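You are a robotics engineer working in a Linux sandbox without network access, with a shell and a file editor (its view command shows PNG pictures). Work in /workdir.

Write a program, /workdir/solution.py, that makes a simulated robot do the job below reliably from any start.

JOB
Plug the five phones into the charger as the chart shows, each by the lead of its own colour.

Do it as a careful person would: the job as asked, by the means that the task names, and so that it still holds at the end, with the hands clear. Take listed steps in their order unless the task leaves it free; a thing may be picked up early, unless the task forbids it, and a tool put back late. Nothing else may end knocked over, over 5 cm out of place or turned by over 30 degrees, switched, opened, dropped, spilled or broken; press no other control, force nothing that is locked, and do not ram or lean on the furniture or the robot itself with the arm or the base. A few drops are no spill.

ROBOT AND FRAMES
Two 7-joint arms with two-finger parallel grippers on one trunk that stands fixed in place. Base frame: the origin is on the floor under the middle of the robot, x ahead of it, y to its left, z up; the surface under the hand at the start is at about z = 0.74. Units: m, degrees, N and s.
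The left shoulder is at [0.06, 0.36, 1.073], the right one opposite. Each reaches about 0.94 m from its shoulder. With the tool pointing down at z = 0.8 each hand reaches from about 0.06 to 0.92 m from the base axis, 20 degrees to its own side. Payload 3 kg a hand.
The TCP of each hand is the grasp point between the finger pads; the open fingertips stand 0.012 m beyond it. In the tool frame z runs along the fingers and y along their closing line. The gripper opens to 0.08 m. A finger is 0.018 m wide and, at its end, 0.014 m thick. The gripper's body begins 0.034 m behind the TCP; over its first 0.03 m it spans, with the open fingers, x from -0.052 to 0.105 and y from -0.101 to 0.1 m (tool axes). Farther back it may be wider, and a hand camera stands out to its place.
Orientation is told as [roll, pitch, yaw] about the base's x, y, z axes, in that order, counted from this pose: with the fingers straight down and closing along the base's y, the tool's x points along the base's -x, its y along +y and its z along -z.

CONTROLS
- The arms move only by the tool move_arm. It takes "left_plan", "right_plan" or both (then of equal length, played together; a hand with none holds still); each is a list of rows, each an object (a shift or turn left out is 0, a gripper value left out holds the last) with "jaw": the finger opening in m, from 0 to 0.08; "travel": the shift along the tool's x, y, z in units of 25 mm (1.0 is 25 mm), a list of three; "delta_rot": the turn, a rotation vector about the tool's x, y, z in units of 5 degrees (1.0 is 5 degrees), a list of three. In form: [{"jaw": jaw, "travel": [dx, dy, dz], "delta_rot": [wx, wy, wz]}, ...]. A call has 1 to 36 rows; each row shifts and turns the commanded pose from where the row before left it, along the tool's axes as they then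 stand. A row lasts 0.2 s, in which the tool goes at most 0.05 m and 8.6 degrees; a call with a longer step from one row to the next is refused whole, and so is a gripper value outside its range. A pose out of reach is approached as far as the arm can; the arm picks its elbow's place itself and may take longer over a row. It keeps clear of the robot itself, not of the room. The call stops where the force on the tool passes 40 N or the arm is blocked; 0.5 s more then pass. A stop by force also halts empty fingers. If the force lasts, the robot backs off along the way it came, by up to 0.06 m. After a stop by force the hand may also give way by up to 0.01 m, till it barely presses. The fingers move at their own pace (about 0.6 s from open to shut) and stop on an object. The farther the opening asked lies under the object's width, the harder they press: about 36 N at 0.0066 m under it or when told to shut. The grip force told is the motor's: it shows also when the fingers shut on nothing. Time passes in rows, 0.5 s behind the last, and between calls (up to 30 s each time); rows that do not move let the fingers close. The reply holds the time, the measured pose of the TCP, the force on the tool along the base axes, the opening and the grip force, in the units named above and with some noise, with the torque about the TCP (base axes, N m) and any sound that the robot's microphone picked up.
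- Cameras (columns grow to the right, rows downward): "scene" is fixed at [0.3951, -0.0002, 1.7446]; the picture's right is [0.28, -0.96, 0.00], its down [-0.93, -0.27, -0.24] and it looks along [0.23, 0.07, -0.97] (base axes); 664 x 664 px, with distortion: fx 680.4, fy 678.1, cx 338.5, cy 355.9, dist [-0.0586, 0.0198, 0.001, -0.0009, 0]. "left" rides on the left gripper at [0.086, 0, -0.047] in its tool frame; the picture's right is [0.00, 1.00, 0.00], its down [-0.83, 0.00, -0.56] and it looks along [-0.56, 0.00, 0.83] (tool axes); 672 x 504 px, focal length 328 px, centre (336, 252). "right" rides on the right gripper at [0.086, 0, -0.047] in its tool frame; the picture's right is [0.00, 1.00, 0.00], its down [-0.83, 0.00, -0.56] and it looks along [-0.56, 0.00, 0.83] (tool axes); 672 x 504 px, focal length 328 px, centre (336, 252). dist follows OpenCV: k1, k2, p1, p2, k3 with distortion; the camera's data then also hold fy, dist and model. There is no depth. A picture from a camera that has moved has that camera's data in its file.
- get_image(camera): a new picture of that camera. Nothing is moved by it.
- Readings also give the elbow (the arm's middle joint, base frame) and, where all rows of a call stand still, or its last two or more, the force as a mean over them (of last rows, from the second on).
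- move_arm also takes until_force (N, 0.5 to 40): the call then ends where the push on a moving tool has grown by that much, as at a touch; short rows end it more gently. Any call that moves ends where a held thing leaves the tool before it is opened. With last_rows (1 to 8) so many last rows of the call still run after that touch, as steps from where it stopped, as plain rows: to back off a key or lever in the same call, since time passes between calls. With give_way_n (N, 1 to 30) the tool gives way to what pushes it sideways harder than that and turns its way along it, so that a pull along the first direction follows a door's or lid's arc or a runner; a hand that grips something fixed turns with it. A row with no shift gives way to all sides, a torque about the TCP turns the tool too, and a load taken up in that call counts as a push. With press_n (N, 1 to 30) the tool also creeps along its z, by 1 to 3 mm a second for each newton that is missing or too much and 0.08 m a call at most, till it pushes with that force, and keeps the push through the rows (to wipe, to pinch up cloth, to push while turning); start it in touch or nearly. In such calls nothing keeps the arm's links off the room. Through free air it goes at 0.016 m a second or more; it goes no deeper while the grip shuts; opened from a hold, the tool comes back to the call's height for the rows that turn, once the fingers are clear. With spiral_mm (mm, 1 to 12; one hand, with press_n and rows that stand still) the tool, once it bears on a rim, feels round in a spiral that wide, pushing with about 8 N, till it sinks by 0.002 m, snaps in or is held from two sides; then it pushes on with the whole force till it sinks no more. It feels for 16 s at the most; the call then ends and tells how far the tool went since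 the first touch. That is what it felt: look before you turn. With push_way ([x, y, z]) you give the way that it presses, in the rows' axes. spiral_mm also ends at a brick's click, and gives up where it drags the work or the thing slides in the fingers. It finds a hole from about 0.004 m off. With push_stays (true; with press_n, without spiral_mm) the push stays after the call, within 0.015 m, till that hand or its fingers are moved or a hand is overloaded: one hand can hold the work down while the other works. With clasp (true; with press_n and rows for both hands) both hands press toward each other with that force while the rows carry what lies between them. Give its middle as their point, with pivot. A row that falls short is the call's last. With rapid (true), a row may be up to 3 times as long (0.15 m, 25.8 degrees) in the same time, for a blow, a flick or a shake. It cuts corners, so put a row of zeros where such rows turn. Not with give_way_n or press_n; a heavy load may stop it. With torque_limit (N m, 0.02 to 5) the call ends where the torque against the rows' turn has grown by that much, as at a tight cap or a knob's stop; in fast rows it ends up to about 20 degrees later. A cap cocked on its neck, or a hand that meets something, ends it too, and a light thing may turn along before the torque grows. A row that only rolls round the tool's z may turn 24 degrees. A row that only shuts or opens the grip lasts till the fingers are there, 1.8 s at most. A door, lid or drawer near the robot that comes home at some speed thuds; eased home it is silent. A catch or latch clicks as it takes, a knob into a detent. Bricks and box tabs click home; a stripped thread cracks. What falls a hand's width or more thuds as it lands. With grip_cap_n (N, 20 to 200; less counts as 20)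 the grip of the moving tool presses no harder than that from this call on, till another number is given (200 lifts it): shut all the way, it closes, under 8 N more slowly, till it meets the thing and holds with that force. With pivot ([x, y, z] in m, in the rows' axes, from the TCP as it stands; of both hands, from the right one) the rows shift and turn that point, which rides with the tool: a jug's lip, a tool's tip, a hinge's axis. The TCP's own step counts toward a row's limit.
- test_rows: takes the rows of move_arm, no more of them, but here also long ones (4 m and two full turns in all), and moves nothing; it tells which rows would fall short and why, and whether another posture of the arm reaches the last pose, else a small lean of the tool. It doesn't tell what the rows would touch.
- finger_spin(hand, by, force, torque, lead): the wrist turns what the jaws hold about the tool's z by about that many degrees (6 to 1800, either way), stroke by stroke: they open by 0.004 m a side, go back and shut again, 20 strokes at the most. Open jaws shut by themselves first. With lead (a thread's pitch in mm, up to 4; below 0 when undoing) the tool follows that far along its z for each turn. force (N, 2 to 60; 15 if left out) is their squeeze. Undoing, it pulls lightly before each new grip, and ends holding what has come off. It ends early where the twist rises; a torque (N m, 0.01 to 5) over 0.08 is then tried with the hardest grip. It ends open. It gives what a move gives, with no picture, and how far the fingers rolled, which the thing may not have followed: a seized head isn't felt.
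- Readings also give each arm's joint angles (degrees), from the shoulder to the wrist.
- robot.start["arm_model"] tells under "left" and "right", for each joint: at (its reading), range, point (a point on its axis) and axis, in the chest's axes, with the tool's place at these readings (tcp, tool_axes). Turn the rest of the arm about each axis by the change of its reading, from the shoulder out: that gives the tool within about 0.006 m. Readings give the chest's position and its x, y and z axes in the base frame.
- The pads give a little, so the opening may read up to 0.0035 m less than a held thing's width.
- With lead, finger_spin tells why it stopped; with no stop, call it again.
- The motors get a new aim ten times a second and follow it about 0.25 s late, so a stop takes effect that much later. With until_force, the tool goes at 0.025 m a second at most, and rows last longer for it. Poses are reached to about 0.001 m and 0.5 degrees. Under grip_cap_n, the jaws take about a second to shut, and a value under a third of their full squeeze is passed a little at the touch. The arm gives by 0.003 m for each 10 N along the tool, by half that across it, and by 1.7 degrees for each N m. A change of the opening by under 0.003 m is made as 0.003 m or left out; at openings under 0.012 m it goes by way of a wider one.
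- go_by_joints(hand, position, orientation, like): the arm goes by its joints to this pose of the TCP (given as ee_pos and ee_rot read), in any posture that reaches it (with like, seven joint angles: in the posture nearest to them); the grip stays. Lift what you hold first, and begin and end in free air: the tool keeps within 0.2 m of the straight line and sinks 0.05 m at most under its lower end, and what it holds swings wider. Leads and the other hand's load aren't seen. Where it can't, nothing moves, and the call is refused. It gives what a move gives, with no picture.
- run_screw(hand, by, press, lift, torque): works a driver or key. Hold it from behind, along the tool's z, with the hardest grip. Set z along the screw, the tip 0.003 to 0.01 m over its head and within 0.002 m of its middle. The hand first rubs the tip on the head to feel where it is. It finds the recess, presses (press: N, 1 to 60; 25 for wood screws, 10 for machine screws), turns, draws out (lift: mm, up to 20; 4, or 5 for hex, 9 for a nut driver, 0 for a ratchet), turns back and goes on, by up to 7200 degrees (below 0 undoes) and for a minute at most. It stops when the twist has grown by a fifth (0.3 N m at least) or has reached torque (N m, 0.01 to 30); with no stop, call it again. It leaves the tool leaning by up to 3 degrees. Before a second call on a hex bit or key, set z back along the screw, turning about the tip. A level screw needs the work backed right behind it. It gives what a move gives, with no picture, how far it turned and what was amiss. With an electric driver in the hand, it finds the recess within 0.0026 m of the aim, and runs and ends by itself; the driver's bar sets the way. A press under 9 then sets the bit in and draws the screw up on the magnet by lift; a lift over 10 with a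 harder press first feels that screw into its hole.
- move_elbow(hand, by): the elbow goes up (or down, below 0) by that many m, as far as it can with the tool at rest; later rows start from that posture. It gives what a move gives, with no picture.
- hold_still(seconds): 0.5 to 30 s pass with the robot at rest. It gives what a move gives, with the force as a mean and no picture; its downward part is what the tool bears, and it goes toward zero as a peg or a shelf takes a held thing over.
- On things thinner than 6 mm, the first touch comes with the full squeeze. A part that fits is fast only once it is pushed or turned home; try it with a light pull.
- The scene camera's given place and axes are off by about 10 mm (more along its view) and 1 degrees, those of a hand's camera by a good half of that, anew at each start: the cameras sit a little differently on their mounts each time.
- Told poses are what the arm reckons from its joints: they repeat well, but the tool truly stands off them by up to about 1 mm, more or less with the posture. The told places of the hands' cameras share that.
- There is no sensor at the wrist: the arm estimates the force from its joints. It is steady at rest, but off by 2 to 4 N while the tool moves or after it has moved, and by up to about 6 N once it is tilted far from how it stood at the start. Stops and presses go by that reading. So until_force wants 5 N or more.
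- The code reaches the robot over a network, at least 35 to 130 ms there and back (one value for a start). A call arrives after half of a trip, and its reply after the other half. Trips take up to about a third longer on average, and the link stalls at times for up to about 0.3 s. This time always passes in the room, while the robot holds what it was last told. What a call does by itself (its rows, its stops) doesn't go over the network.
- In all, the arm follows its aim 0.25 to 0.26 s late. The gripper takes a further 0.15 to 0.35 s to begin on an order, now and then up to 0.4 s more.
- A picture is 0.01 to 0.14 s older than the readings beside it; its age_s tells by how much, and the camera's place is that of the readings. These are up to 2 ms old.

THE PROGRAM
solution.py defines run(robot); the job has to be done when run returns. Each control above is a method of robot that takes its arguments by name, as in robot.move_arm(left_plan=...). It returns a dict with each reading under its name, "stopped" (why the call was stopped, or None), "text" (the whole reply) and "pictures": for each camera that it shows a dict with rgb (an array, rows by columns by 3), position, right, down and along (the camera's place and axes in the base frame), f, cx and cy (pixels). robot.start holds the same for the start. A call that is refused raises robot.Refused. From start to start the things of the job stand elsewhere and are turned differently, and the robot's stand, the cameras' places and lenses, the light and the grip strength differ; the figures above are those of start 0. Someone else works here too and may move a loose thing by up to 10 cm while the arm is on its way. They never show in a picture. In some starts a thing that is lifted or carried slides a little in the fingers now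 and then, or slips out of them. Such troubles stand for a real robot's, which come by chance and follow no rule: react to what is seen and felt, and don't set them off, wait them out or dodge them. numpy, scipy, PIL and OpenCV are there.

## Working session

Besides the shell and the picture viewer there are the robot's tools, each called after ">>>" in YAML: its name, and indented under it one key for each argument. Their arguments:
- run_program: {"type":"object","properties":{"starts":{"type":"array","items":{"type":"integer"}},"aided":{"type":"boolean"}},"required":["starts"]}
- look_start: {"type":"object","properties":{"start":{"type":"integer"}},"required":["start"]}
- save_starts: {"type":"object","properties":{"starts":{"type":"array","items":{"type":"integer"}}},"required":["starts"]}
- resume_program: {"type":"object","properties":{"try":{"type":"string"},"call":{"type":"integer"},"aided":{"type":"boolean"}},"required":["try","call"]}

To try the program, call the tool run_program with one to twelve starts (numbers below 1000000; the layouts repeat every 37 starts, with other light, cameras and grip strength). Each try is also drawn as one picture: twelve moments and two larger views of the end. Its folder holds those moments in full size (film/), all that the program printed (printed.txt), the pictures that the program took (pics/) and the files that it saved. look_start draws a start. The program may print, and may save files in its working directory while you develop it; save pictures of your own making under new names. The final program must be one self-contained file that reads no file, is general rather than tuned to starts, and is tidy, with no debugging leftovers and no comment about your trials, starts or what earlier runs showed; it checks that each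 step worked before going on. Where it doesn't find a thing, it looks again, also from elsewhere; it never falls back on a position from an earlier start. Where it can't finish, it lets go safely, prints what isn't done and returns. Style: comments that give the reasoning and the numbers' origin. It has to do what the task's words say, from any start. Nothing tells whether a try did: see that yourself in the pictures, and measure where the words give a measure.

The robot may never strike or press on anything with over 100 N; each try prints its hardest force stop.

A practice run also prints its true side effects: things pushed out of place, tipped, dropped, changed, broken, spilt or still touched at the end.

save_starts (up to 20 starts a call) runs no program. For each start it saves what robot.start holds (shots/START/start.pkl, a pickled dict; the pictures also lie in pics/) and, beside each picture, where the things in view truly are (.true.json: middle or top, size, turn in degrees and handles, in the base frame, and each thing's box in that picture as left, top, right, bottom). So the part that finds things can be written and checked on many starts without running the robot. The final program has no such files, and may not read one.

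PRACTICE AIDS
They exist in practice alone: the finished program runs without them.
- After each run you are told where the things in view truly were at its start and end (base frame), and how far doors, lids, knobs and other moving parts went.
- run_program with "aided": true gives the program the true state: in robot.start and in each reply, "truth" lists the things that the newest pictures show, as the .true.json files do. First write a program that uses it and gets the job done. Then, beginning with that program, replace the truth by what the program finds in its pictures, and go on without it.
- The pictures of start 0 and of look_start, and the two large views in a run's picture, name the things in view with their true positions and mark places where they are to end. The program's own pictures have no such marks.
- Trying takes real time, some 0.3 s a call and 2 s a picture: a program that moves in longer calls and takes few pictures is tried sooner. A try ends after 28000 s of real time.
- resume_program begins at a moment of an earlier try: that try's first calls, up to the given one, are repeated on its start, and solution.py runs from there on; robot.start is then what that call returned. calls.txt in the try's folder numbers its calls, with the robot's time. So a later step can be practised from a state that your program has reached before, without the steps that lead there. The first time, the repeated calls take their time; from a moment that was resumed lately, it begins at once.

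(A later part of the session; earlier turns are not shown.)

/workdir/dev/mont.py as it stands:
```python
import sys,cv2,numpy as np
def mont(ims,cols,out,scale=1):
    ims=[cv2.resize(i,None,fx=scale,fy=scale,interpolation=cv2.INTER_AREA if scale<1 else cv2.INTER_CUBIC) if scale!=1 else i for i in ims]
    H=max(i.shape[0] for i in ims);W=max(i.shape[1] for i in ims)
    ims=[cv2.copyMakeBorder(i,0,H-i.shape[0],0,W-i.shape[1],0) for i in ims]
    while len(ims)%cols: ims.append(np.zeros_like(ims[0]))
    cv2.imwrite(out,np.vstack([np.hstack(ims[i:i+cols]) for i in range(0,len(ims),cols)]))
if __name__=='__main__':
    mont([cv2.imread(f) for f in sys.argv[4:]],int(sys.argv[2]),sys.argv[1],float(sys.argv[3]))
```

>>> run_program:
  starts: [260,1037,1055,1086,1068,1064,257]
  aided: true

```text
start 260: the program ran to its end; ended at 780 s after 407 calls; force stops 0; side effects: none; picture: runs/072_start260/film.png
truly, at the start (base frame, m): red charging lead middle [0.586, 0.338, 0.742]; red small plug middle [0.713, 0.289, 0.744], turned -125.0 degrees; red large plug middle [0.676, 0.236, 0.744], turned -125.0 degrees; yellow charging lead middle [0.531, 0.147, 0.742]; yellow small plug middle [0.665, 0.17, 0.744], turned -94.0 degrees; yellow large plug middle [0.66, 0.106, 0.744], turned -94.0 degrees; green charging lead middle [0.57, -0.015, 0.742]; green small plug middle [0.688, 0.051, 0.744], turned -74.0 degrees; green large plug middle [0.706, -0.01, 0.744], turned -74.0 degrees; blue charging lead middle [0.529, -0.111, 0.743]; blue small plug middle [0.661, -0.138, 0.744], turned -90.0 degrees; blue large plug middle [0.661, -0.074, 0.744], turned -86.0 degrees; white charging lead middle [0.475, -0.166, 0.743]; white small plug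 middle [0.589, -0.252, 0.744], turned -116.0 degrees; white large plug middle [0.596, -0.197, 0.745], turned -120.0 degrees; boxed battery middle [0.649, 0.51, 0.748], turned -90.0 degrees
truly, at the end (base frame, m): red charging lead middle [0.611, 0.181, 0.757]; red small plug middle [0.726, 0.307, 0.774], turned -90.0 degrees; red large plug middle [0.727, 0.054, 0.774], turned -90.0 degrees; yellow charging lead middle [0.607, 0.108, 0.757]; yellow small plug middle [0.726, 0.223, 0.774], turned -90.0 degrees; yellow large plug middle [0.726, -0.006, 0.774], turned -90.0 degrees; green charging lead middle [0.598, 0.084, 0.754]; green small plug middle [0.726, 0.139, 0.774], turned -90.0 degrees; green large plug middle [0.726, 0.024, 0.774], turned -90.0 degrees; blue charging lead middle [0.596, -0.107, 0.756]; blue small plug middle [0.726, -0.151, 0.774], turned -90.0 degrees; blue large plug middle [0.727, -0.066, 0.774], turned -90.0 degrees; white charging lead middle [0.603, -0.137, 0.757]; white small plug middle [0.726, -0.235, 0.774], turned -90.0 degrees; white large plug middle [0.727, -0.036, 0.774], turned -90.0 degrees; phone body middle [0.527, -0.518, 0.748], turned -90.0 degrees
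truly, parts that move: brown box right front ear turns from 90 (shut) to 0 (open) degrees: -0 at the start, -0 to -0 on the way, -0 at the end
All five phones are plugged in as the chart shows.
MB 312 moves 13 {0: 2, 2: 3}

start 1037: the program ran to its end; ended at 778 s after 408 calls; force stops 0; side effects: none; picture: runs/072_start1037/film.png
truly, at the start (base frame, m): red charging lead middle [0.586, 0.338, 0.742]; red small plug middle [0.713, 0.289, 0.744], turned -125.0 degrees; red large plug middle [0.676, 0.236, 0.744], turned -125.0 degrees; yellow charging lead middle [0.531, 0.147, 0.742]; yellow small plug middle [0.665, 0.17, 0.744], turned -94.0 degrees; yellow large plug middle [0.66, 0.106, 0.744], turned -94.0 degrees; green charging lead middle [0.57, -0.015, 0.742]; green small plug middle [0.688, 0.051, 0.744], turned -74.0 degrees; green large plug middle [0.706, -0.01, 0.744], turned -74.0 degrees; blue charging lead middle [0.529, -0.111, 0.743]; blue small plug middle [0.661, -0.138, 0.744], turned -90.0 degrees; blue large plug middle [0.661, -0.074, 0.744], turned -86.0 degrees; white charging lead middle [0.475, -0.166, 0.743]; white small plug middle [0.589, -0.252, 0.744], turned -116.0 degrees; white large plug middle [0.596, -0.197, 0.745], turned -120.0 degrees; boxed battery middle [0.649, 0.51, 0.748], turned -90.0 degrees
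truly, at the end (base frame, m): red charging lead middle [0.611, 0.181, 0.757]; red small plug middle [0.726, 0.307, 0.774], turned -90.0 degrees; red large plug middle [0.727, 0.054, 0.774], turned -90.0 degrees; yellow charging lead middle [0.607, 0.109, 0.757]; yellow small plug middle [0.726, 0.223, 0.774], turned -90.0 degrees; yellow large plug middle [0.726, -0.006, 0.774], turned -90.0 degrees; green charging lead middle [0.598, 0.084, 0.755]; green small plug middle [0.726, 0.139, 0.774], turned -90.0 degrees; green large plug middle [0.727, 0.024, 0.774], turned -90.0 degrees; blue charging lead middle [0.596, -0.108, 0.756]; blue small plug middle [0.726, -0.151, 0.774], turned -90.0 degrees; blue large plug middle [0.726, -0.066, 0.774], turned -90.0 degrees; white charging lead middle [0.603, -0.138, 0.756]; white small plug middle [0.726, -0.235, 0.774], turned -90.0 degrees; white large plug middle [0.727, -0.036, 0.774], turned -90.0 degrees; phone body middle [0.527, -0.518, 0.748], turned -90.0 degrees
All five phones are plugged in as the chart shows.
MB 311 moves 13 {0: 2, 2: 3}

start 1055: the program ran to its end; ended at 1393 s after 719 calls; force stops 1, the hardest at 40 N; side effects: none; picture: runs/072_start1055/film.png
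truly, at the start (base frame, m): red charging lead middle [0.459, 0.328, 0.742]; red small plug middle [0.588, 0.286, 0.744], turned -121.0 degrees; red large plug middle [0.555, 0.231, 0.744], turned -121.0 degrees; yellow charging lead middle [0.489, 0.216, 0.742]; yellow small plug middle [0.626, 0.19, 0.744], turned -123.0 degrees; yellow large plug middle [0.591, 0.136, 0.744], turned -123.0 degrees; green charging lead middle [0.518, 0.014, 0.742]; green small plug middle [0.64, 0.071, 0.744], turned -79.0 degrees; green large plug middle [0.653, 0.008, 0.744], turned -79.0 degrees; blue charging lead middle [0.491, -0.142, 0.743]; blue small plug middle [0.615, -0.088, 0.744], turned -53.0 degrees; blue large plug middle [0.576, -0.038, 0.744], turned -54.0 degrees; white charging lead middle [0.421, -0.19, 0.743]; white small plug middle [0.548, -0.24, 0.744], turned -98.0 degrees; white large plug middle [0.555, -0.18, 0.745], turned -97.0 degrees; boxed battery middle [0.599, 0.51, 0.748], turned -90.0 degrees
truly, at the end (base frame, m): red charging lead middle [0.561, 0.182, 0.755]; red small plug middle [0.676, 0.307, 0.774], turned -90.0 degrees; red large plug middle [0.677, 0.054, 0.774], turned -90.0 degrees; yellow charging lead middle [0.559, 0.101, 0.753]; yellow small plug middle [0.676, 0.223, 0.774], turned -90.0 degrees; yellow large plug middle [0.676, -0.005, 0.774], turned -91.0 degrees; green charging lead middle [0.624, 0.03, 0.765]; green small plug middle [0.676, 0.139, 0.774], turned 90.0 degrees; green large plug middle [0.676, 0.024, 0.774], turned 90.0 degrees; blue charging lead middle [0.546, -0.103, 0.76]; blue small plug middle [0.676, -0.151, 0.774], turned -90.0 degrees; blue large plug middle [0.676, -0.066, 0.774], turned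 -90.0 degrees; white charging lead middle [0.553, -0.136, 0.756]; white small plug middle [0.676, -0.235, 0.774], turned -90.0 degrees; white large plug middle [0.677, -0.036, 0.774], turned -90.0 degrees; phone body middle [0.477, -0.518, 0.748], turned -90.0 degrees
The small blue plug has come out again.
The large blue plug has slipped in the fingers, or out of them.
The large yellow plug has come out again.
The large green plug has come out again.
The small green plug has come out again.
The fingers did not get hold of the small green plug.
The fingers did not get hold of the small green plug.
The fingers did not get hold of the large yellow plug.
All five phones are plugged in as the chart shows.
MB 312 moves 30 {0: 2, 1: 3, 2: 7, 3: 2, 4: 5, 7: 5, 8: 3}

start 1086: the program ran to its end; ended at 2189 s after 1177 calls; force stops 0; side effects: none; picture: runs/072_start1086/film.png
truly, at the start (base frame, m): red charging lead middle [0.589, 0.154, 0.742]; red small plug middle [0.722, 0.18, 0.744], turned -92.0 degrees; red large plug middle [0.72, 0.116, 0.744], turned -92.0 degrees; yellow charging lead middle [0.472, -0.078, 0.742]; yellow small plug middle [0.564, 0.022, 0.744], turned -56.0 degrees; yellow large plug middle [0.6, -0.031, 0.744], turned -56.0 degrees; green charging lead middle [0.523, -0.174, 0.743]; green small plug middle [0.626, -0.086, 0.744], turned -61.0 degrees; green large plug middle [0.654, -0.143, 0.744], turned -67.0 degrees; blue charging lead middle [0.517, -0.249, 0.743]; blue small plug middle [0.645, -0.295, 0.744], turned -97.0 degrees; blue large plug middle [0.651, -0.232, 0.744], turned -94.0 degrees; white charging lead middle [0.595, -0.334, 0.742]; white small plug middle [0.692, -0.326, 0.744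], turned -109.0 degrees; white large plug middle [0.714, -0.265, 0.744], turned -109.0 degrees; boxed battery middle [0.649, 0.36, 0.748], turned -90.0 degrees
truly, at the end (base frame, m): red charging lead middle [0.61, 0.031, 0.757]; red small plug middle [0.726, 0.157, 0.774], turned -90.0 degrees; red large plug middle [0.726, -0.096, 0.774], turned -91.0 degrees; yellow charging lead middle [0.606, -0.039, 0.757]; yellow small plug middle [0.726, 0.073, 0.774], turned -90.0 degrees; yellow large plug middle [0.726, -0.155, 0.774], turned -94.0 degrees; green charging lead middle [0.601, -0.093, 0.754]; green small plug middle [0.726, -0.011, 0.774], turned -89.0 degrees; green large plug middle [0.726, -0.127, 0.774], turned -86.0 degrees; blue charging lead middle [0.576, -0.223, 0.751]; blue small plug middle [0.726, -0.301, 0.774], turned -91.0 degrees; blue large plug middle [0.641, -0.185, 0.748], turned -90.0 degrees; white charging lead middle [0.619, -0.317, 0.757]; white small plug middle [0.726, -0.385, 0.774], turned -90.0 degrees; white large plug middle [0.725, -0.184, 0.774], turned -97.0 degrees; brown box front wall middle [0.515, 0.595, 0.741], turned to -0.0 degrees (shut 90.0, open 0.0)
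truly, parts that move: brown box right front ear turns from 90 (shut) to 0 (open) degrees: -0 at the start, -0 to -0 on the way, -0 at the end; brown box right side turns from 90 (shut) to 0 (open) degrees: 0 at the start, 0 to 0 on the way, 0 at the end; brown box inner wall turns from 90 (shut) to 0 (open) degrees: -0 at the start, -0 to -0 on the way, -0 at the end; brown box front wall turns from 90 (shut) to 0 (open) degrees: -0 at the start, -0 to -0 on the way, -0 at the end
The fingers did not get hold of the large blue plug.
The large white plug did not go in, and has to be taken anew.
The large blue plug did not go in, and has to be taken anew.
The large blue plug did not go in, and has to be taken anew.
The large blue plug did not go in, and has to be taken anew.
The large blue plug did not go in, and has to be taken anew.
The large blue plug did not go in, and has to be taken anew.
The large blue plug did not go in, and has to be taken anew.
The large blue plug did not go in, and has to be taken anew.
The large blue plug did not go in, and has to be taken anew.
The large blue plug did not go in, and has to be taken anew.
The large blue plug did not go in, and has to be taken anew.
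The large blue plug did not go in, and has to be taken anew.
The large blue plug did not go in, and has to be taken anew.
The large blue plug did not go in, and has to be taken anew.
The large blue plug did not go in, and has to be taken anew.
The large blue plug did not go in, and has to be taken anew.
The large blue plug did not go in, and has to be taken anew.
The large blue plug did not go in, and has to be taken anew.
Not done: no loose plug can be seen and taken. Plugs that are not in: blue large.
MB 312 moves 37 {0: 2, 3: 3, 4: 24, 7: 2}

start 1068: the program ran to its end; ended at 725 s after 393 calls; force stops 0; side effects: none; picture: runs/072_start1068/film.png
truly, at the start (base frame, m): red charging lead middle [0.539, 0.367, 0.742]; red small plug middle [0.672, 0.34, 0.744], turned -115.0 degrees; red large plug middle [0.646, 0.282, 0.744], turned -115.0 degrees; yellow charging lead middle [0.605, 0.23, 0.742]; yellow small plug middle [0.74, 0.227, 0.744], turned -105.0 degrees; yellow large plug middle [0.724, 0.165, 0.744], turned -105.0 degrees; green charging lead middle [0.581, 0.02, 0.743]; green small plug middle [0.668, 0.128, 0.744], turned -53.0 degrees; green large plug middle [0.702, 0.074, 0.744], turned -56.0 degrees; blue charging lead middle [0.55, -0.071, 0.742]; blue small plug middle [0.681, -0.101, 0.744], turned -93.0 degrees; blue large plug middle [0.682, -0.037, 0.744], turned -88.0 degrees; white charging lead middle [0.521, -0.178, 0.742]; white small plug middle [0.654, -0.207, 0.744], turned -89.0 degrees; white large plug middle [0.653, -0.143, 0.744], turned -89.0 degrees; phone screen middle [0.669, -0.468, 0.751], turned -90.0 degrees
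truly, at the end (base frame, m): red charging lead middle [0.661, 0.231, 0.757]; red small plug middle [0.776, 0.357, 0.774], turned -90.0 degrees; red large plug middle [0.776, 0.104, 0.774], turned -90.0 degrees; yellow charging lead middle [0.657, 0.16, 0.757]; yellow small plug middle [0.776, 0.273, 0.774], turned -90.0 degrees; yellow large plug middle [0.776, 0.044, 0.774], turned -90.0 degrees; green charging lead middle [0.648, 0.123, 0.755]; green small plug middle [0.776, 0.189, 0.774], turned -90.0 degrees; green large plug middle [0.776, 0.074, 0.774], turned -90.0 degrees; blue charging lead middle [0.647, -0.063, 0.755]; blue small plug middle [0.776, -0.101, 0.774], turned -90.0 degrees; blue large plug middle [0.776, -0.016, 0.774], turned -90.0 degrees; white charging lead middle [0.653, -0.087, 0.758]; white small plug middle [0.776, -0.185, 0.774], turned -90.0 degrees; white large plug middle [0.776, 0.014, 0.774], turned -90.0 degrees; phone body middle [0.577, -0.468, 0.748], turned -90.0 degrees
All five phones are plugged in as the chart shows.
MB 312 moves 12 {7: 3}

start 1064: the program ran to its end; ended at 862 s after 449 calls; force stops 0; side effects: none; picture: runs/072_start1064/film.png
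truly, at the start (base frame, m): red charging lead middle [0.503, 0.136, 0.742]; red small plug middle [0.616, 0.19, 0.744], turned -64.0 degrees; red large plug middle [0.644, 0.132, 0.744], turned -64.0 degrees; yellow charging lead middle [0.432, 0.069, 0.742]; yellow small plug middle [0.564, 0.1, 0.744], turned -91.0 degrees; yellow large plug middle [0.564, 0.036, 0.744], turned -91.0 degrees; green charging lead middle [0.473, -0.093, 0.742]; green small plug middle [0.577, -0.006, 0.744], turned -64.0 degrees; green large plug middle [0.606, -0.064, 0.744], turned -64.0 degrees; blue charging lead middle [0.482, -0.221, 0.742]; blue small plug middle [0.616, -0.238, 0.744], turned -84.0 degrees; blue large plug middle [0.609, -0.175, 0.744], turned -84.0 degrees; white charging lead middle [0.482, -0.358, 0.742]; white small plug middle [0.618, -0.354, 0.744], turned -75.0 degrees; white large plug middle [0.601, -0.292, 0.744], turned -75.0 degrees; boxed battery middle [0.599, 0.41, 0.748], turned -90.0 degrees
truly, at the end (base frame, m): red charging lead middle [0.562, 0.09, 0.759]; red small plug middle [0.676, 0.207, 0.774], turned -90.0 degrees; red large plug middle [0.677, -0.046, 0.774], turned -90.0 degrees; yellow charging lead middle [0.557, 0.012, 0.758]; yellow small plug middle [0.676, 0.123, 0.774], turned -90.0 degrees; yellow large plug middle [0.676, -0.106, 0.774], turned -91.0 degrees; green charging lead middle [0.554, 0.003, 0.756]; green small plug middle [0.676, 0.039, 0.774], turned -90.0 degrees; green large plug middle [0.677, -0.076, 0.774], turned -90.0 degrees; blue charging lead middle [0.547, -0.215, 0.755]; blue small plug middle [0.676, -0.251, 0.774], turned -90.0 degrees; blue large plug middle [0.676, -0.166, 0.774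], turned -90.0 degrees; white charging lead middle [0.553, -0.236, 0.758]; white small plug middle [0.676, -0.335, 0.774], turned -90.0 degrees; white large plug middle [0.676, -0.136, 0.774], turned -90.0 degrees; boxed battery middle [0.599, 0.41, 0.748], turned -90.0 degrees
All five phones are plugged in as the chart shows.
MB 312 moves 15 {0: 2, 2: 2, 6: 3, 7: 2}

start 257: the program ran to its end; ended at 864 s after 449 calls; force stops 0; side effects: none; picture: runs/072_start257/film.png
truly, at the start (base frame, m): red charging lead middle [0.54, 0.214, 0.742]; red small plug middle [0.67, 0.176, 0.744], turned -120.0 degrees; red large plug middle [0.638, 0.12, 0.744], turned -120.0 degrees; yellow charging lead middle [0.597, 0.096, 0.744]; yellow small plug middle [0.728, 0.113, 0.744], turned -95.0 degrees; yellow large plug middle [0.722, 0.049, 0.744], turned -95.0 degrees; green charging lead middle [0.571, 0.058, 0.743]; green small plug middle [0.692, -0.001, 0.744], turned -126.0 degrees; green large plug middle [0.645, -0.059, 0.745], turned -136.0 degrees; blue charging lead middle [0.591, -0.045, 0.742]; blue small plug middle [0.694, -0.133, 0.744], turned -118.0 degrees; blue large plug middle [0.723, -0.076, 0.744], turned -120.0 degrees; white charging lead middle [0.6, -0.247, 0.742]; white small plug middle [0.705, -0.333, 0.744], turned -116.0 degrees; white large plug middle [0.733, -0.276, 0.744], turned -116.0 degrees; phone body middle [0.577, -0.568, 0.748], turned -90.0 degrees
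truly, at the end (base frame, m): red charging lead middle [0.66, 0.131, 0.759]; red small plug middle [0.776, 0.257, 0.774], turned -90.0 degrees; red large plug middle [0.776, 0.004, 0.775], turned -91.0 degrees; yellow charging lead middle [0.656, 0.064, 0.758]; yellow small plug middle [0.776, 0.173, 0.774], turned -90.0 degrees; yellow large plug middle [0.777, -0.056, 0.774], turned -90.0 degrees; green charging lead middle [0.648, 0.033, 0.756]; green small plug middle [0.776, 0.089, 0.774], turned -90.0 degrees; green large plug middle [0.776, -0.026, 0.775], turned -90.0 degrees; blue charging lead middle [0.647, -0.157, 0.755]; blue small plug middle [0.776, -0.201, 0.774], turned -90.0 degrees; blue large plug middle [0.776, -0.116, 0.774], turned -90.0 degrees; white charging lead middle [0.653, -0.187, 0.758]; white small plug middle [0.776, -0.285, 0.774], turned -90.0 degrees; white large plug middle [0.777, -0.086, 0.774], turned -90.0 degrees; phone body middle [0.577, -0.568, 0.748], turned -90.0 degrees
truly, parts that move: brown box right front ear turns from 90 (shut) to 0 (open) degrees: -0 at the start, -0 to -0 on the way, -0 at the end
All five phones are plugged in as the chart shows.
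MB 312 moves 15 {0: 3, 2: 2, 3: 3}
```

```bash
cd /workdir; python3 dev/lg.py -q runs/072_start1086; echo; python3 dev/lg.py -q runs/072_start1055
```

```text
072_start1086: rS | wS | #2 wL -24,-108,-16 R WAIT MOVE p-18 t10 c0.1 ->-113,-41,25 [carried [0.11 0.78] None] | bS | gL | #5 gS -109,71,20 R WAIT MOVE p-10 ->-103,149,25 [carried [ 0.092 -0.222] None] | #6 yL -137,122,33 R [spread 0.0208] D p-10 high c0.3 OK10 | gS | #8 rL -18,272,0 L WAIT cord MOVEcord@-44,272 p-18 c0.5 gap2.4 ->-118,260,0 [carried [-0.058 -0.385] None] | yS | #10 rL -91,258,-1 R [spread 0.0216] D p-10 high OK11 | #11 bL -86,-78,-28 R WAIT MOVE p-10 c0.2 ->-135,1,15 [carried [ 0.455 -0.156] None] | #12 bL -131,0,3 R D p-10 high c0.1 gap17.6 | #13 wL -166,2,51 R [spread 0.0208] D p-10 high c0.3 [VETO] ->-128,-53,22 [carried [0.267 0.186] None] | #14 wL -121,-52,26 R [spread 0.0212] D p-10 high [levelled [1.55 0.2  0.43] 0.016] OK8 | #15 bL -125,2,0 R [spread 0.0208] D p-10 high c1.3 no3 [VETO] ->-119,-19,-7 [carried [ 0.171 -0.36 ] None] | #16 bL -107,-17,-15 R [spread 0.0212] D p-10 high [levelled [ 1.39  0.64 -0.67] 0.016] no-0 (6,0,1)no6 (0,0,2)no2 (0,0,-2)no-1 (0,1.5,0)no3 (0,-1.5,0)no-1 ->-118,-37,-19 [carried [ 0.245 -0.197] None] | #17 bL -107,-37,-30 R [spread 0.0212] D p-10 high [levelled [ 1.94  0.08 -0.57] 0.016] no-0 [VETO] ->-138,-36,-25 [carried [-0.168  0.482] None] | #18 bL -122,-38,-34 R [spread 0.022] D p-10 high [levelled [ 0.77  0.49 -1.07] 0.0164] no0 (6,0,1)no4 (0,0,2)no2 (0,0,-2)no-0 (0,1.5,0)no1 (0,-1.5,0)no-0 ->-108,-37,-21 [carried [0.89 0.2 ] None] | #19 bL -94,-39,-32 R [spread 0.0212] D p-10 high [levelled [ 1.33  0.38 -0.67] 0.0164] [VETO] ->-128,-36,-25 [carried [0.532 0.388] None] | #20 bL -113,-38,-34 R [spread 0.022] D p-10 high c1.1 gap16.8 [levelled [ 1.84  0.06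 -2.27] 0.0164] no0 [VETO] ->-109,-18,-12 [carried [-0.505 -0.037] None] | #21 bL -94,-18,-18 R [spread 0.0216] D p-10 high gap16.8 [levelled [ 2.25 -0.11 -1.67] 0.0164] no0 [VETO] ->-109,-37,-18 [carried [ 0.088 -0.469] None] | #22 bL -94,-38,-29 R [spread 0.0212] D p-10 high c1.1 gap16.8 [levelled [ 1.3   0.12 -1.77] 0.0164] no1 (6,0,1)no1 (0,0,2)no2 (0,0,-2)no0 (0,1.5,0)no2 (0,-1.5,0)no0 ->-128,-36,-25 [carried [0.63 0.29] None] | #23 bL -109,-38,-31 R [spread 0.0216] D p-10 high c1.3 gap16.8 [levelled [ 1.47  0.57 -1.47] 0.0164] no1 (6,0,1)no2 (0,0,2)no2 (0,0,-2)no0 (0,1.5,0)no1 (0,-1.5,0)no1 ->-103,-19,-10 [carried [-0.322 -0.246] None] | #24 bL -95,-18,-19 R [spread 0.0212] D p-10 high c1.1 [levelled [1.18 0.32 0.03] 0.0164] no1 [VETO] ->-109,-37,-18 [carried [0.125 0.042] None] | #25 bL -95,-38,-26 R [spread 0.0216] MOVE p-10 c0.2 gap16.8 ->-115,-42,-23 [carried [1.31 0.43] None] | #26 bL -111,-38,-30 R cord MOVEcord@-146,-6 p0 c0.8 gap2.8 ->-146,24,80 [carried [0.7  0.07] None] | #27 bL -93,-10,-9 R [spread 0.0216] D p-10 high c0.3 [levelled [ 1.99  0.69 -1.17] 0.0164] no0 (6,0,1)no4 (0,0,2)no2 (0,0,-2)no-0 (0,1.5,0)no0 (0,-1.5,0)no-0 ->-113,-29,-10 [carried [ 0.283 -0.053] None] | #28 bL -105,-27,-21 R [spread 0.0212] D p-10 high c0.3 gap16.8 [levelled [ 1.39  0.38 -1.37] 0.0164] no2 (6,0,1)no2 (0,0,2)no4 (0,0,-2)no2 (0,1.5,0)no2 (0,-1.5,0)no2 ->-103,-49,-19 [carried [ 0.59 -0.71] None] | #29 bL -96,-48,-30 R [spread 0.0216] D p-10 high gap16.8 [levelled [ 1.32  0.67 -2.07] 0.0164] no1 [VETO] ->-128,-46,-25 [carried [0.138 0.087] None] | #30 bL -111,-48,-34 R [spread 0.022] D p-10 high gap16.8 [levelled [ 1.52 -0.31 -1.57] 0.0164] no0 [VETO] ->-119,-28,-15 [carried [0.455 0.485] None] | #31 bL -102,-27,-24 R [spread 0.022] D p-10 high c1.3 gap16.8 [levelled [ 1.44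 -0.07 -1.77] 0.0164] no1 (6,0,1)no2 (0,0,2)no3 (0,0,-2)no1 (0,1.5,0)no1 (0,-1.5,0)no1 ->-103,-49,-22 [carried [ 0.61 -0.32] None] | #32 bL -96,-47,-30 R [spread 0.0216] D p-10 high c1.1 gap16.8 [levelled [ 1.45  0.21 -2.77] 0.0164] no1 (6,0,1)no2 (0,0,2)no2 (0,0,-2)no-0 (0,1.5,0)no2 (0,-1.5,0)no-0 ->-128,-46,-25 [carried [ 0.438 -0.312] None] | #33 bL -110,-49,-34 R cord MOVEcord@-142,-19 p0 c0.8 gap2.8 ->-138,11,72 [carried [-0.229  0.259] None] | #34 bL -81,-18,-5 R [spread 0.0212] D p-10 high [levelled [ 1.06  0.08 -0.77] 0.0164] no1 [VETO] ->-109,-29,-3 [carried [0.051 0.21 ] None] | #35 bL -96,-27,-13 R [spread 0.022] MOVE p-10 c0.2 gap16.8 ->-95,-51,-13 [carried [-0.033 -0.106] None] | #36 bL -97,-48,-20 L cord nearl0.77 MOVE p-25 c0.2 gap16.8 ->-95,-29,6 [carried [0.287 0.164] None] | #37 | #38 | #39

072_start1055: rS | wS | bS | #3 rL -132,239,-30 L WAIT MOVE p-10 high c0.2 ->-128,270,-19 [carried [ 0.63 -0.35] None] | yS | gL | #6 yL -97,144,-32 L WAIT MOVE p-10 ->-118,190,-19 [carried [ 0.78 -0.06] None] | gS | #8 yL -96,169,-29 L [spread 0.0212] D p-10 high OK10 | #9 rL -122,261,-23 L [spread 0.0216] D p-10 high OK11 | #10 wL -70,-155,18 R WAIT nearl0.74 MOVE p-10 high c1.9 ->-178,-24,25 [POP] [carried [ 0.92 -0.77] None] [not plugged blue small] | #11 bS -65,-114,-74 L cord MOVEcord@-86,-44 p-25 c0.9 gap2.5 ->-146,-41,-53 [carried [0.53 0.71] None] | bS | #13 bL -82,-2,-7 R WAIT MOVE p-10 high c0.5 ->-118,-36,-24 [POP] [carried [-1.44  1.65] None] [not plugged yellow large] | #14 yL -37,-61,-54 R WAIT cord MOVEcord@-118,15 p0 c1.9 gap2.1 ->-124,74,-34 [carried [0.68 0.24] None] | #15 bL -79,8,10 R WAIT nearl0.76 MOVE p-10 high c0.1 ->-113,-39,-10 [carried [-0.01   0.269] None] | #16 yL -34,18,-40 L cord MOVEcord@-166,90 p0 c2.1 gap2.5 ->-225,102,-21 [carried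 [6.21 0.45] stopped in row 6 (left hand): the force on the tool changed by as much as was asked; the c] [POP] [not plugged green large] [not plugged green small] | #17 bL -100,-40,-21 R WAIT MOVE p-10 ->-123,-39,-20 [carried [0.238 0.453] None] | #18 gS -133,272,-168 L MOVE p-10 high t180 c0.7 gap7.6 | #19 gL -168,247,151 L WAIT MOVE p-10 high c0.3 ->-195,48,40 [carried [1.21 0.09] None] | #20 bL -84,-20,4 R WAIT MOVE p-10 ->-143,-50,-7 [carried [ 0.74 -0.8 ] None] | wL | #22 gS -151,253,132 L cord MOVE p-10 c0.2 gap13.7 | #23 gS -152,252,130 L cord MOVEcord@-97,187 p0 c0.9 gap2.1 ->-57,124,-47 [carried [-0.124 -0.255] None] | #24 bL -126,-33,27 R [spread 0.0212] D p-10 high c0.2 OK10 | gS | #26 yL -93,47,-51 R [spread 0.0214] D p-10 high c0.3 [STOP stopped in row 1 (right hand): the force on the tool passed its limit at 40 N (the reading [-0.099  0.056  0.022]] gap2.3 | #27 yL -103,37,-53 L cord MOVE p-10 high ->-143,61,-25 [carried [0.087 0.271] None] | #28 yL -139,57,-46 R [spread 0.0216] D p-10 high c0.5 OK12 | #29 gL -211,83,90 L [spread 0.0204] D p-10 high c0.2 OK11 | #30 9:0 8:0 4:5 3:6 2:5 1:6 0:6 7:0 6:0 5:1 | #31
```

```bash
cd /workdir; R=runs/072_start1086; python3 dev/mont.py v/a.png 2 0.8 $R/map11.png $R/map12.png $R/map13.png $R/map14.png $R/map15.png $R/map16.png $R/map17.png $R/map21.png; grep -n "get_image" $R/calls.txt | sed -n '60,85p' | cut -c1-100
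```

```text
304:304 566.4 s get_image
313:313 581.8 s get_image
315:315 585.0 s get_image
323:323 602.5 s get_image
334:334 620.6 s get_image
342:342 637.7 s get_image
344:344 640.9 s get_image
352:352 657.9 s get_image
363:363 677.3 s get_image
369:369 688.4 s get_image
371:371 691.6 s get_image
379:379 708.0 s get_image
391:391 726.5 s get_image
395:395 733.6 s get_image
403:403 750.5 s get_image
405:405 753.8 s get_image
413:413 770.2 s get_image
425:425 790.4 s get_image
429:429 796.4 s get_image
433:433 804.0 s get_image
437:437 810.9 s get_image
441:441 816.7 s get_image
445:445 823.4 s get_image
455:455 843.4 s get_image
457:457 846.8 s get_image
465:465 863.6 s get_image
```

View /workdir/v/a.png

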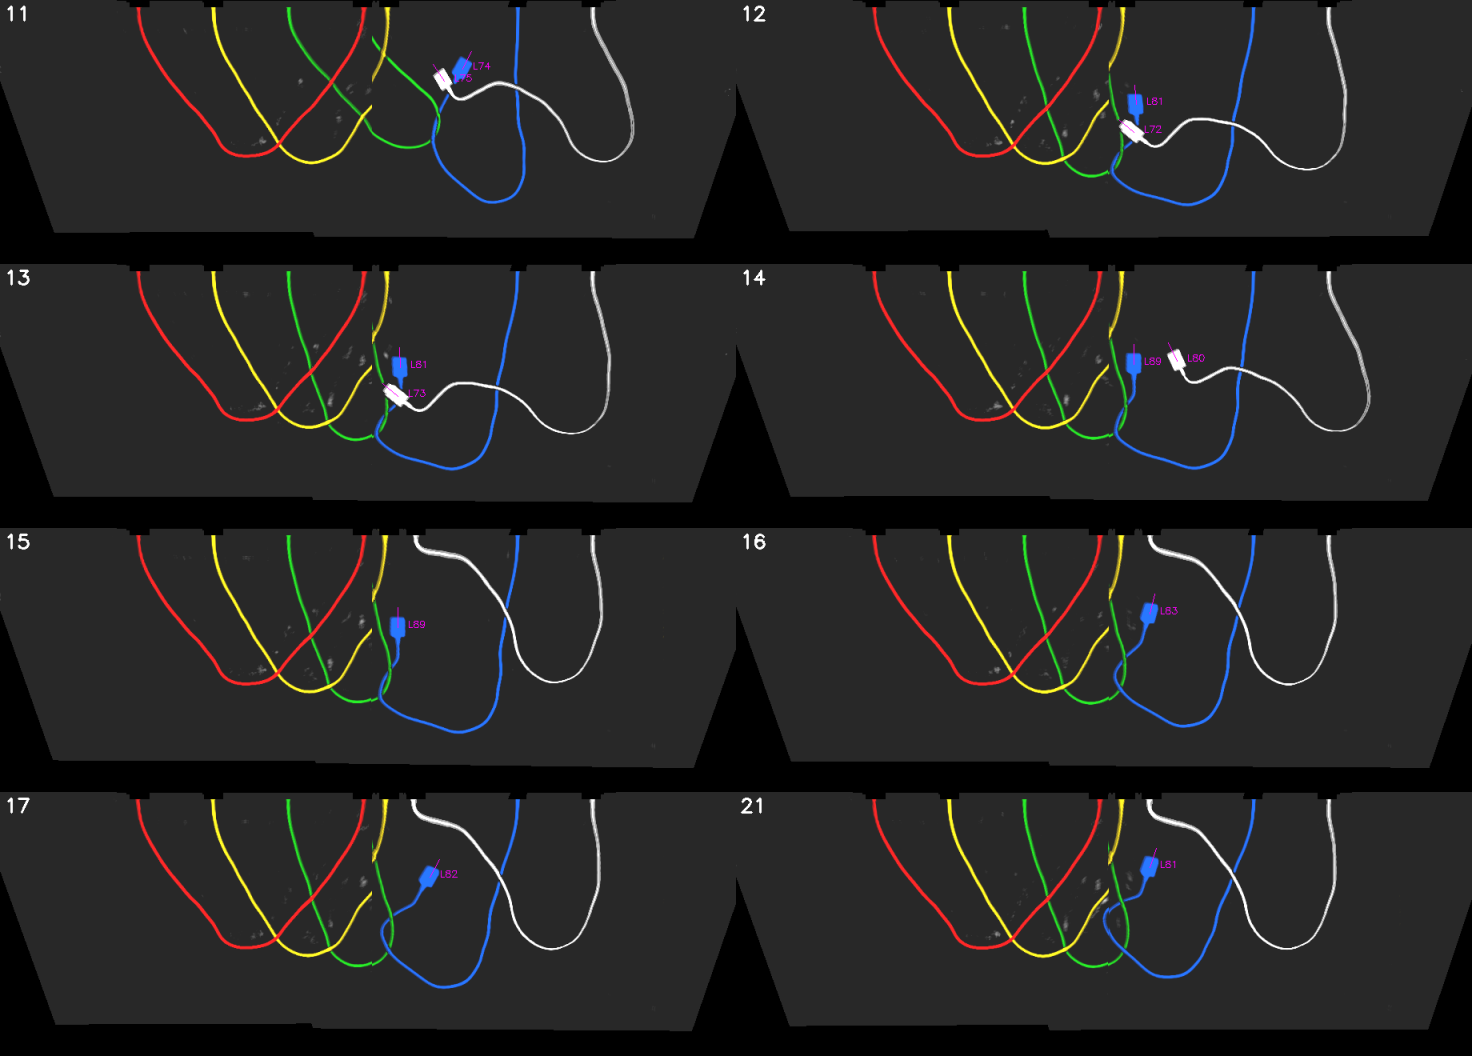

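```bash
cd /workdir; R=runs/072_start1086; ls $R/pics | grep png | tr '\n' ' ' | cut -c1-3000; cat dev/crop.py | head -20; cat dev/mont.py
```

```text
000_left.png 000_right.png 000_scene.png 005_left.png 007_left.png 009_left.png 013_right.png 015_right.png 018_right.png 022_left.png 024_left.png 026_left.png 029_left.png 031_left.png 035_right.png 037_right.png 040_right.png 042_right.png 044_right.png 048_left.png 052_right.png 056_left.png 059_right.png 063_left.png 084_left.png 086_right.png 090_right.png 1003_right.png 1011_right.png 1013_left.png 1021_right.png 1033_right.png 1037_right.png 1045_right.png 1047_left.png 1055_right.png 1066_right.png 1070_right.png 1074_right.png 1078_right.png 1083_right.png 1087_right.png 1097_right.png 1099_left.png 109_right.png 1107_right.png 112_left.png 1143_right.png 1145_left.png 1148_right.png 1160_right.png 1162_left.png 116_right.png 1170_right.png 1183_right.png 1187_right.png 1196_right.png 1198_left.png 1206_right.png 1218_right.png 1220_left.png 1223_left.png 1235_left.png 1237_right.png 1239_left.png 1241_right.png 1243_left.png 1245_right.png 130_right.png 133_left.png 136_right.png 156_right.png 158_left.png 161_right.png 175_right.png 181_right.png 184_left.png 187_right.png 201_right.png 203_left.png 212_right.png 223_right.png 229_right.png 232_left.png 235_right.png 253_right.png 256_left.png 259_left.png 272_left.png 274_right.png 277_left.png 295_left.png 297_right.png 306_right.png 319_right.png 325_right.png 327_left.png 331_right.png 343_right.png 346_left.png 349_right.png 358_right.png 360_left.png 369_right.png 380_right.png 389_right.png 391_left.png 399_right.png 411_right.png 417_right.png 419_left.png 428_right.png 440_right.png 444_right.png 453_right.png 455_left.png 463_right.png 476_right.png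 480_right.png 484_right.png 488_right.png 493_right.png 497_right.png 507_right.png 509_left.png 518_right.png 531_right.png 535_right.png 544_right.png 546_left.png 554_right.png 592_right.png 594_left.png 603_right.png 616_right.png 624_right.png 626_left.png 635_right.png 648_right.png 652_right.png 661_right.png 663_left.png 671_right.png 684_right.png 688_right.png 697_right.png 699_left.png 707_right.png 745_right.png 747_left.png 755_right.png 769_right.png 773_right.png 777_right.png 781_right.png 785_right.png 789_right.png 799_right.png 801_left.png 810_right.png 822_right.png 826_right.png 834_right.png 836_left.png 845_right.png 857_right.png 859_left.png 862_right.png 874_right.png 876_left.png 884_right.png 898_right.png 902_right.png 906_right.png 910_right.png 914_right.png 918_right.png 928_right.png 930_left.png 939_right.png 975_right.png 978_left.png 986_right.png 999_right.png 
import sys,cv2,numpy as np
# crop.py out scale x0 y0 x1 y1 cols files...
out,s=sys.argv[1],float(sys.argv[2]); x0,y0,x1,y1,cols=map(int,sys.argv[3:8]); ims=[]
for f in sys.argv[8:]:
    im=cv2.resize(cv2.imread(f)[y0:y1,x0:x1],None,fx=s,fy=s,interpolation=cv2.INTER_CUBIC); cv2.putText(im,f.split('/')[-1],(4,16),0,0.55,(255,0,255),2); ims.append(im)
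while len(ims)%cols: ims.append(np.zeros_like(ims[0]))
cv2.imwrite(out,np.vstack([np.hstack(ims[i:i+cols]) for i in range(0,len(ims),cols)]))
import sys,cv2,numpy as np
def mont(ims,cols,out,scale=1):
    ims=[cv2.resize(i,None,fx=scale,fy=scale,interpolation=cv2.INTER_AREA if scale<1 else cv2.INTER_CUBIC) if scale!=1 else i for i in ims]
    H=max(i.shape[0] for i in ims);W=max(i.shape[1] for i in ims)
    ims=[cv2.copyMakeBorder(i,0,H-i.shape[0],0,W-i.shape[1],0) for i in ims]
    while len(ims)%cols: ims.append(np.zeros_like(ims[0]))
    cv2.imwrite(out,np.vstack([np.hstack(ims[i:i+cols]) for i in range(0,len(ims),cols)]))
if __name__=='__main__':
    mont([cv2.imread(f) for f in sys.argv[4:]],int(sys.argv[2]),sys.argv[1],float(sys.argv[3]))
```

```bash
cd /workdir; P=runs/072_start1086/pics; python3 dev/crop.py v/a.png 2 216 170 456 400 3 $P/319_right.png $P/380_right.png $P/411_right.png $P/440_right.png $P/444_right.png $P/476_right.png; python3 dev/mont.py v/b.png 2 1 $P/428_right.png $P/518_right.png $P/671_right.png $P/1235_left.png
```

```text
(no output)
```

View /workdir/v/a.png

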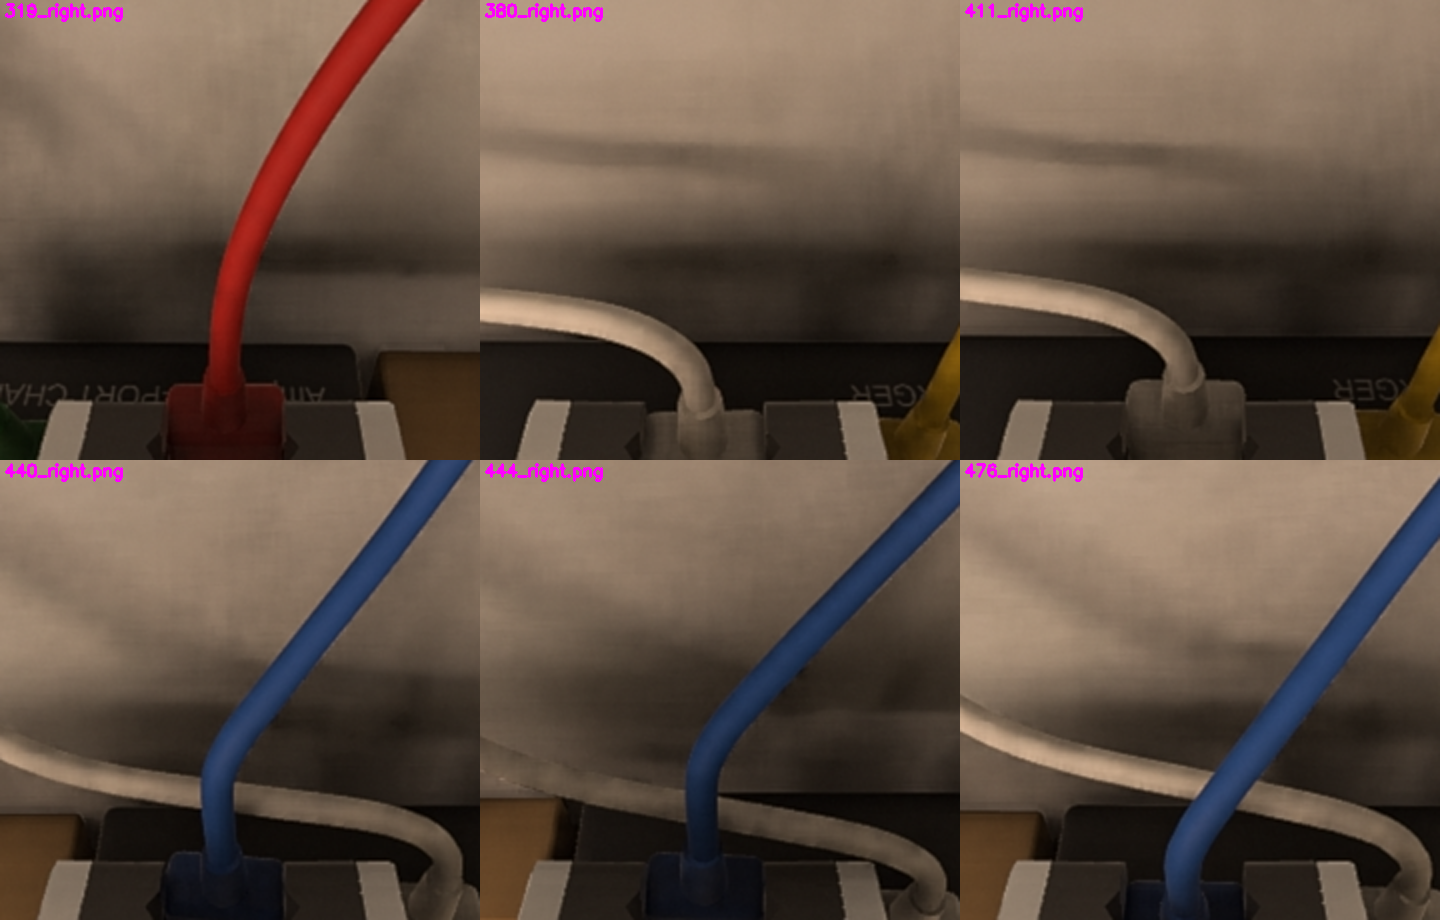

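View /workdir/v/b.png

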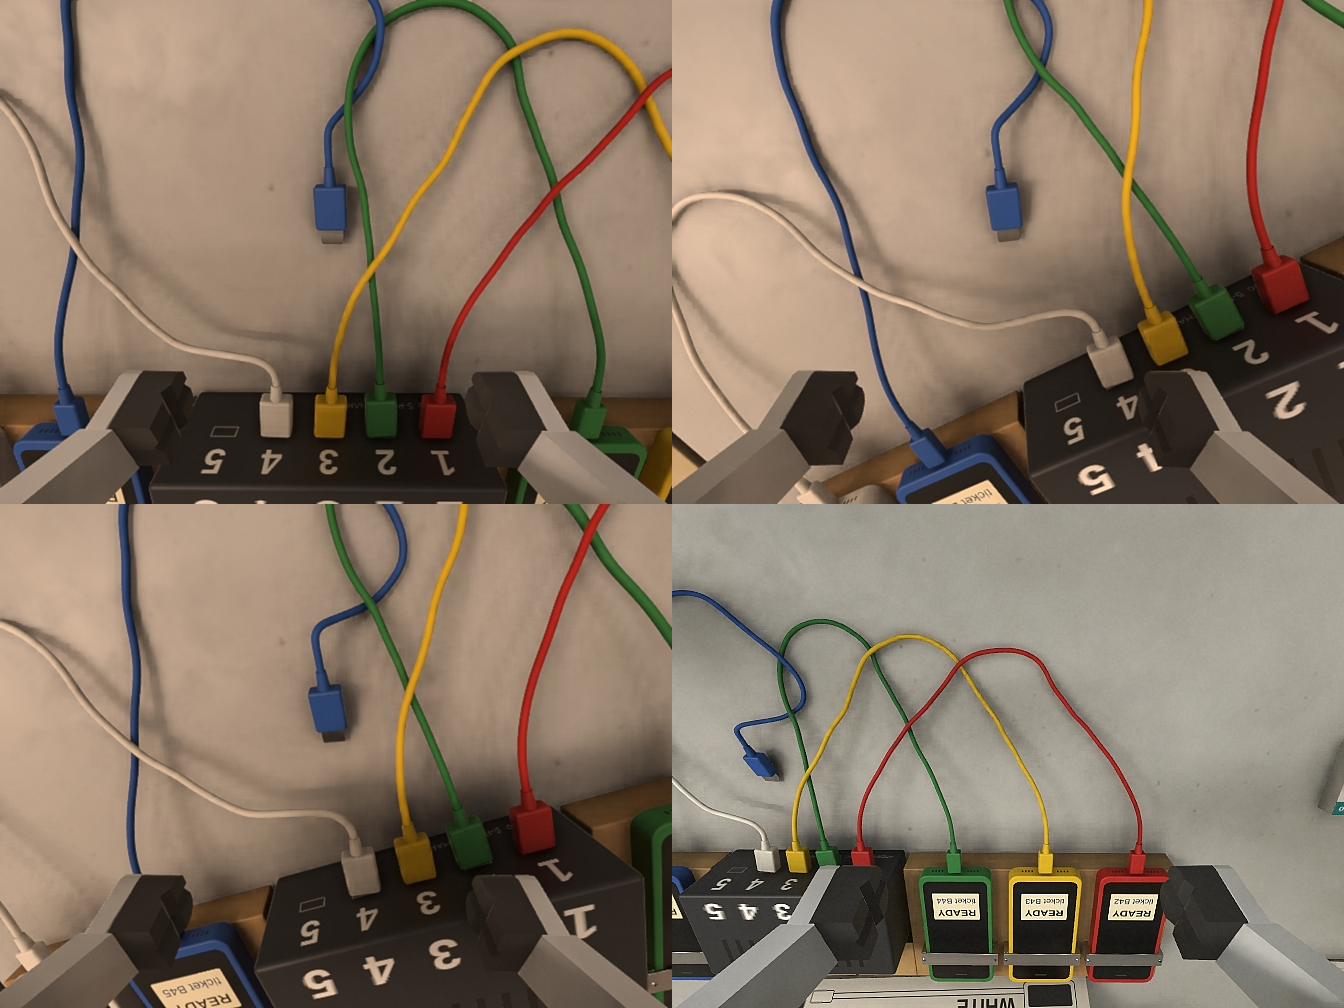

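```bash
cd /workdir; P=runs/072_start1086/pics; python3 dev/crop.py v/a.png 2 246 320 426 504 4 $P/319_right.png $P/411_right.png $P/440_right.png $P/444_right.png $P/476_right.png $P/480_right.png $P/484_right.png $P/531_right.png $P/616_right.png $P/648_right.png $P/684_right.png $P/769_right.png; grep -A12 "survey 15\|survey 16" runs/072_start1086/log.txt | cut -c1-160
```

```text
== survey 15 [0, 1, 2, 3, 5, 6, 7, 8, 9] t 691
blue large [-0.125  0.002] 0.0 right True 0.017 1.25
  spread 0.0208
  near large [-0.124  0.001] 2.25 0.96 pitch 15
  grasp True [-0.133  0.   ] 0.0 -10 4.4 0.017 1.28
  down [-0.353  0.027  0.125] None
  gap 0.016
  pushed 0 0 0 [ 2.84 -0.35 -1.3 ] False
  VETO
  put down at [-0.119 -0.019] -7.53
  carried [ 0.171 -0.36 ] None
== survey 16 [0, 1, 2, 3, 5, 6, 7, 8, 9] t 753
blue large [-0.107 -0.017] -15.0 right True 0.017 0.1
  spread 0.0212
  near large [-0.108 -0.019] -9.25 0.96 pitch 15
  grasp True [-0.117 -0.017] 0.0 -10 4.4 0.017 0.1
  down [-0.31  0.94 -0.07] None
  gap 0.016
  levelled [ 1.39  0.64 -0.67] 0.016
  pushed 0 0 0 [-0.29 -0.65  0.63] False
  pushed 6 0 1 [6.32 0.05 0.32] False
  pushed 0 0 2 [ 2.31 -0.05  0.93] False
  pushed 0 0 -2 [-0.79 -0.55 -2.07] False
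  pushed 0 1.5 0 [2.51 0.45 0.53] False
```

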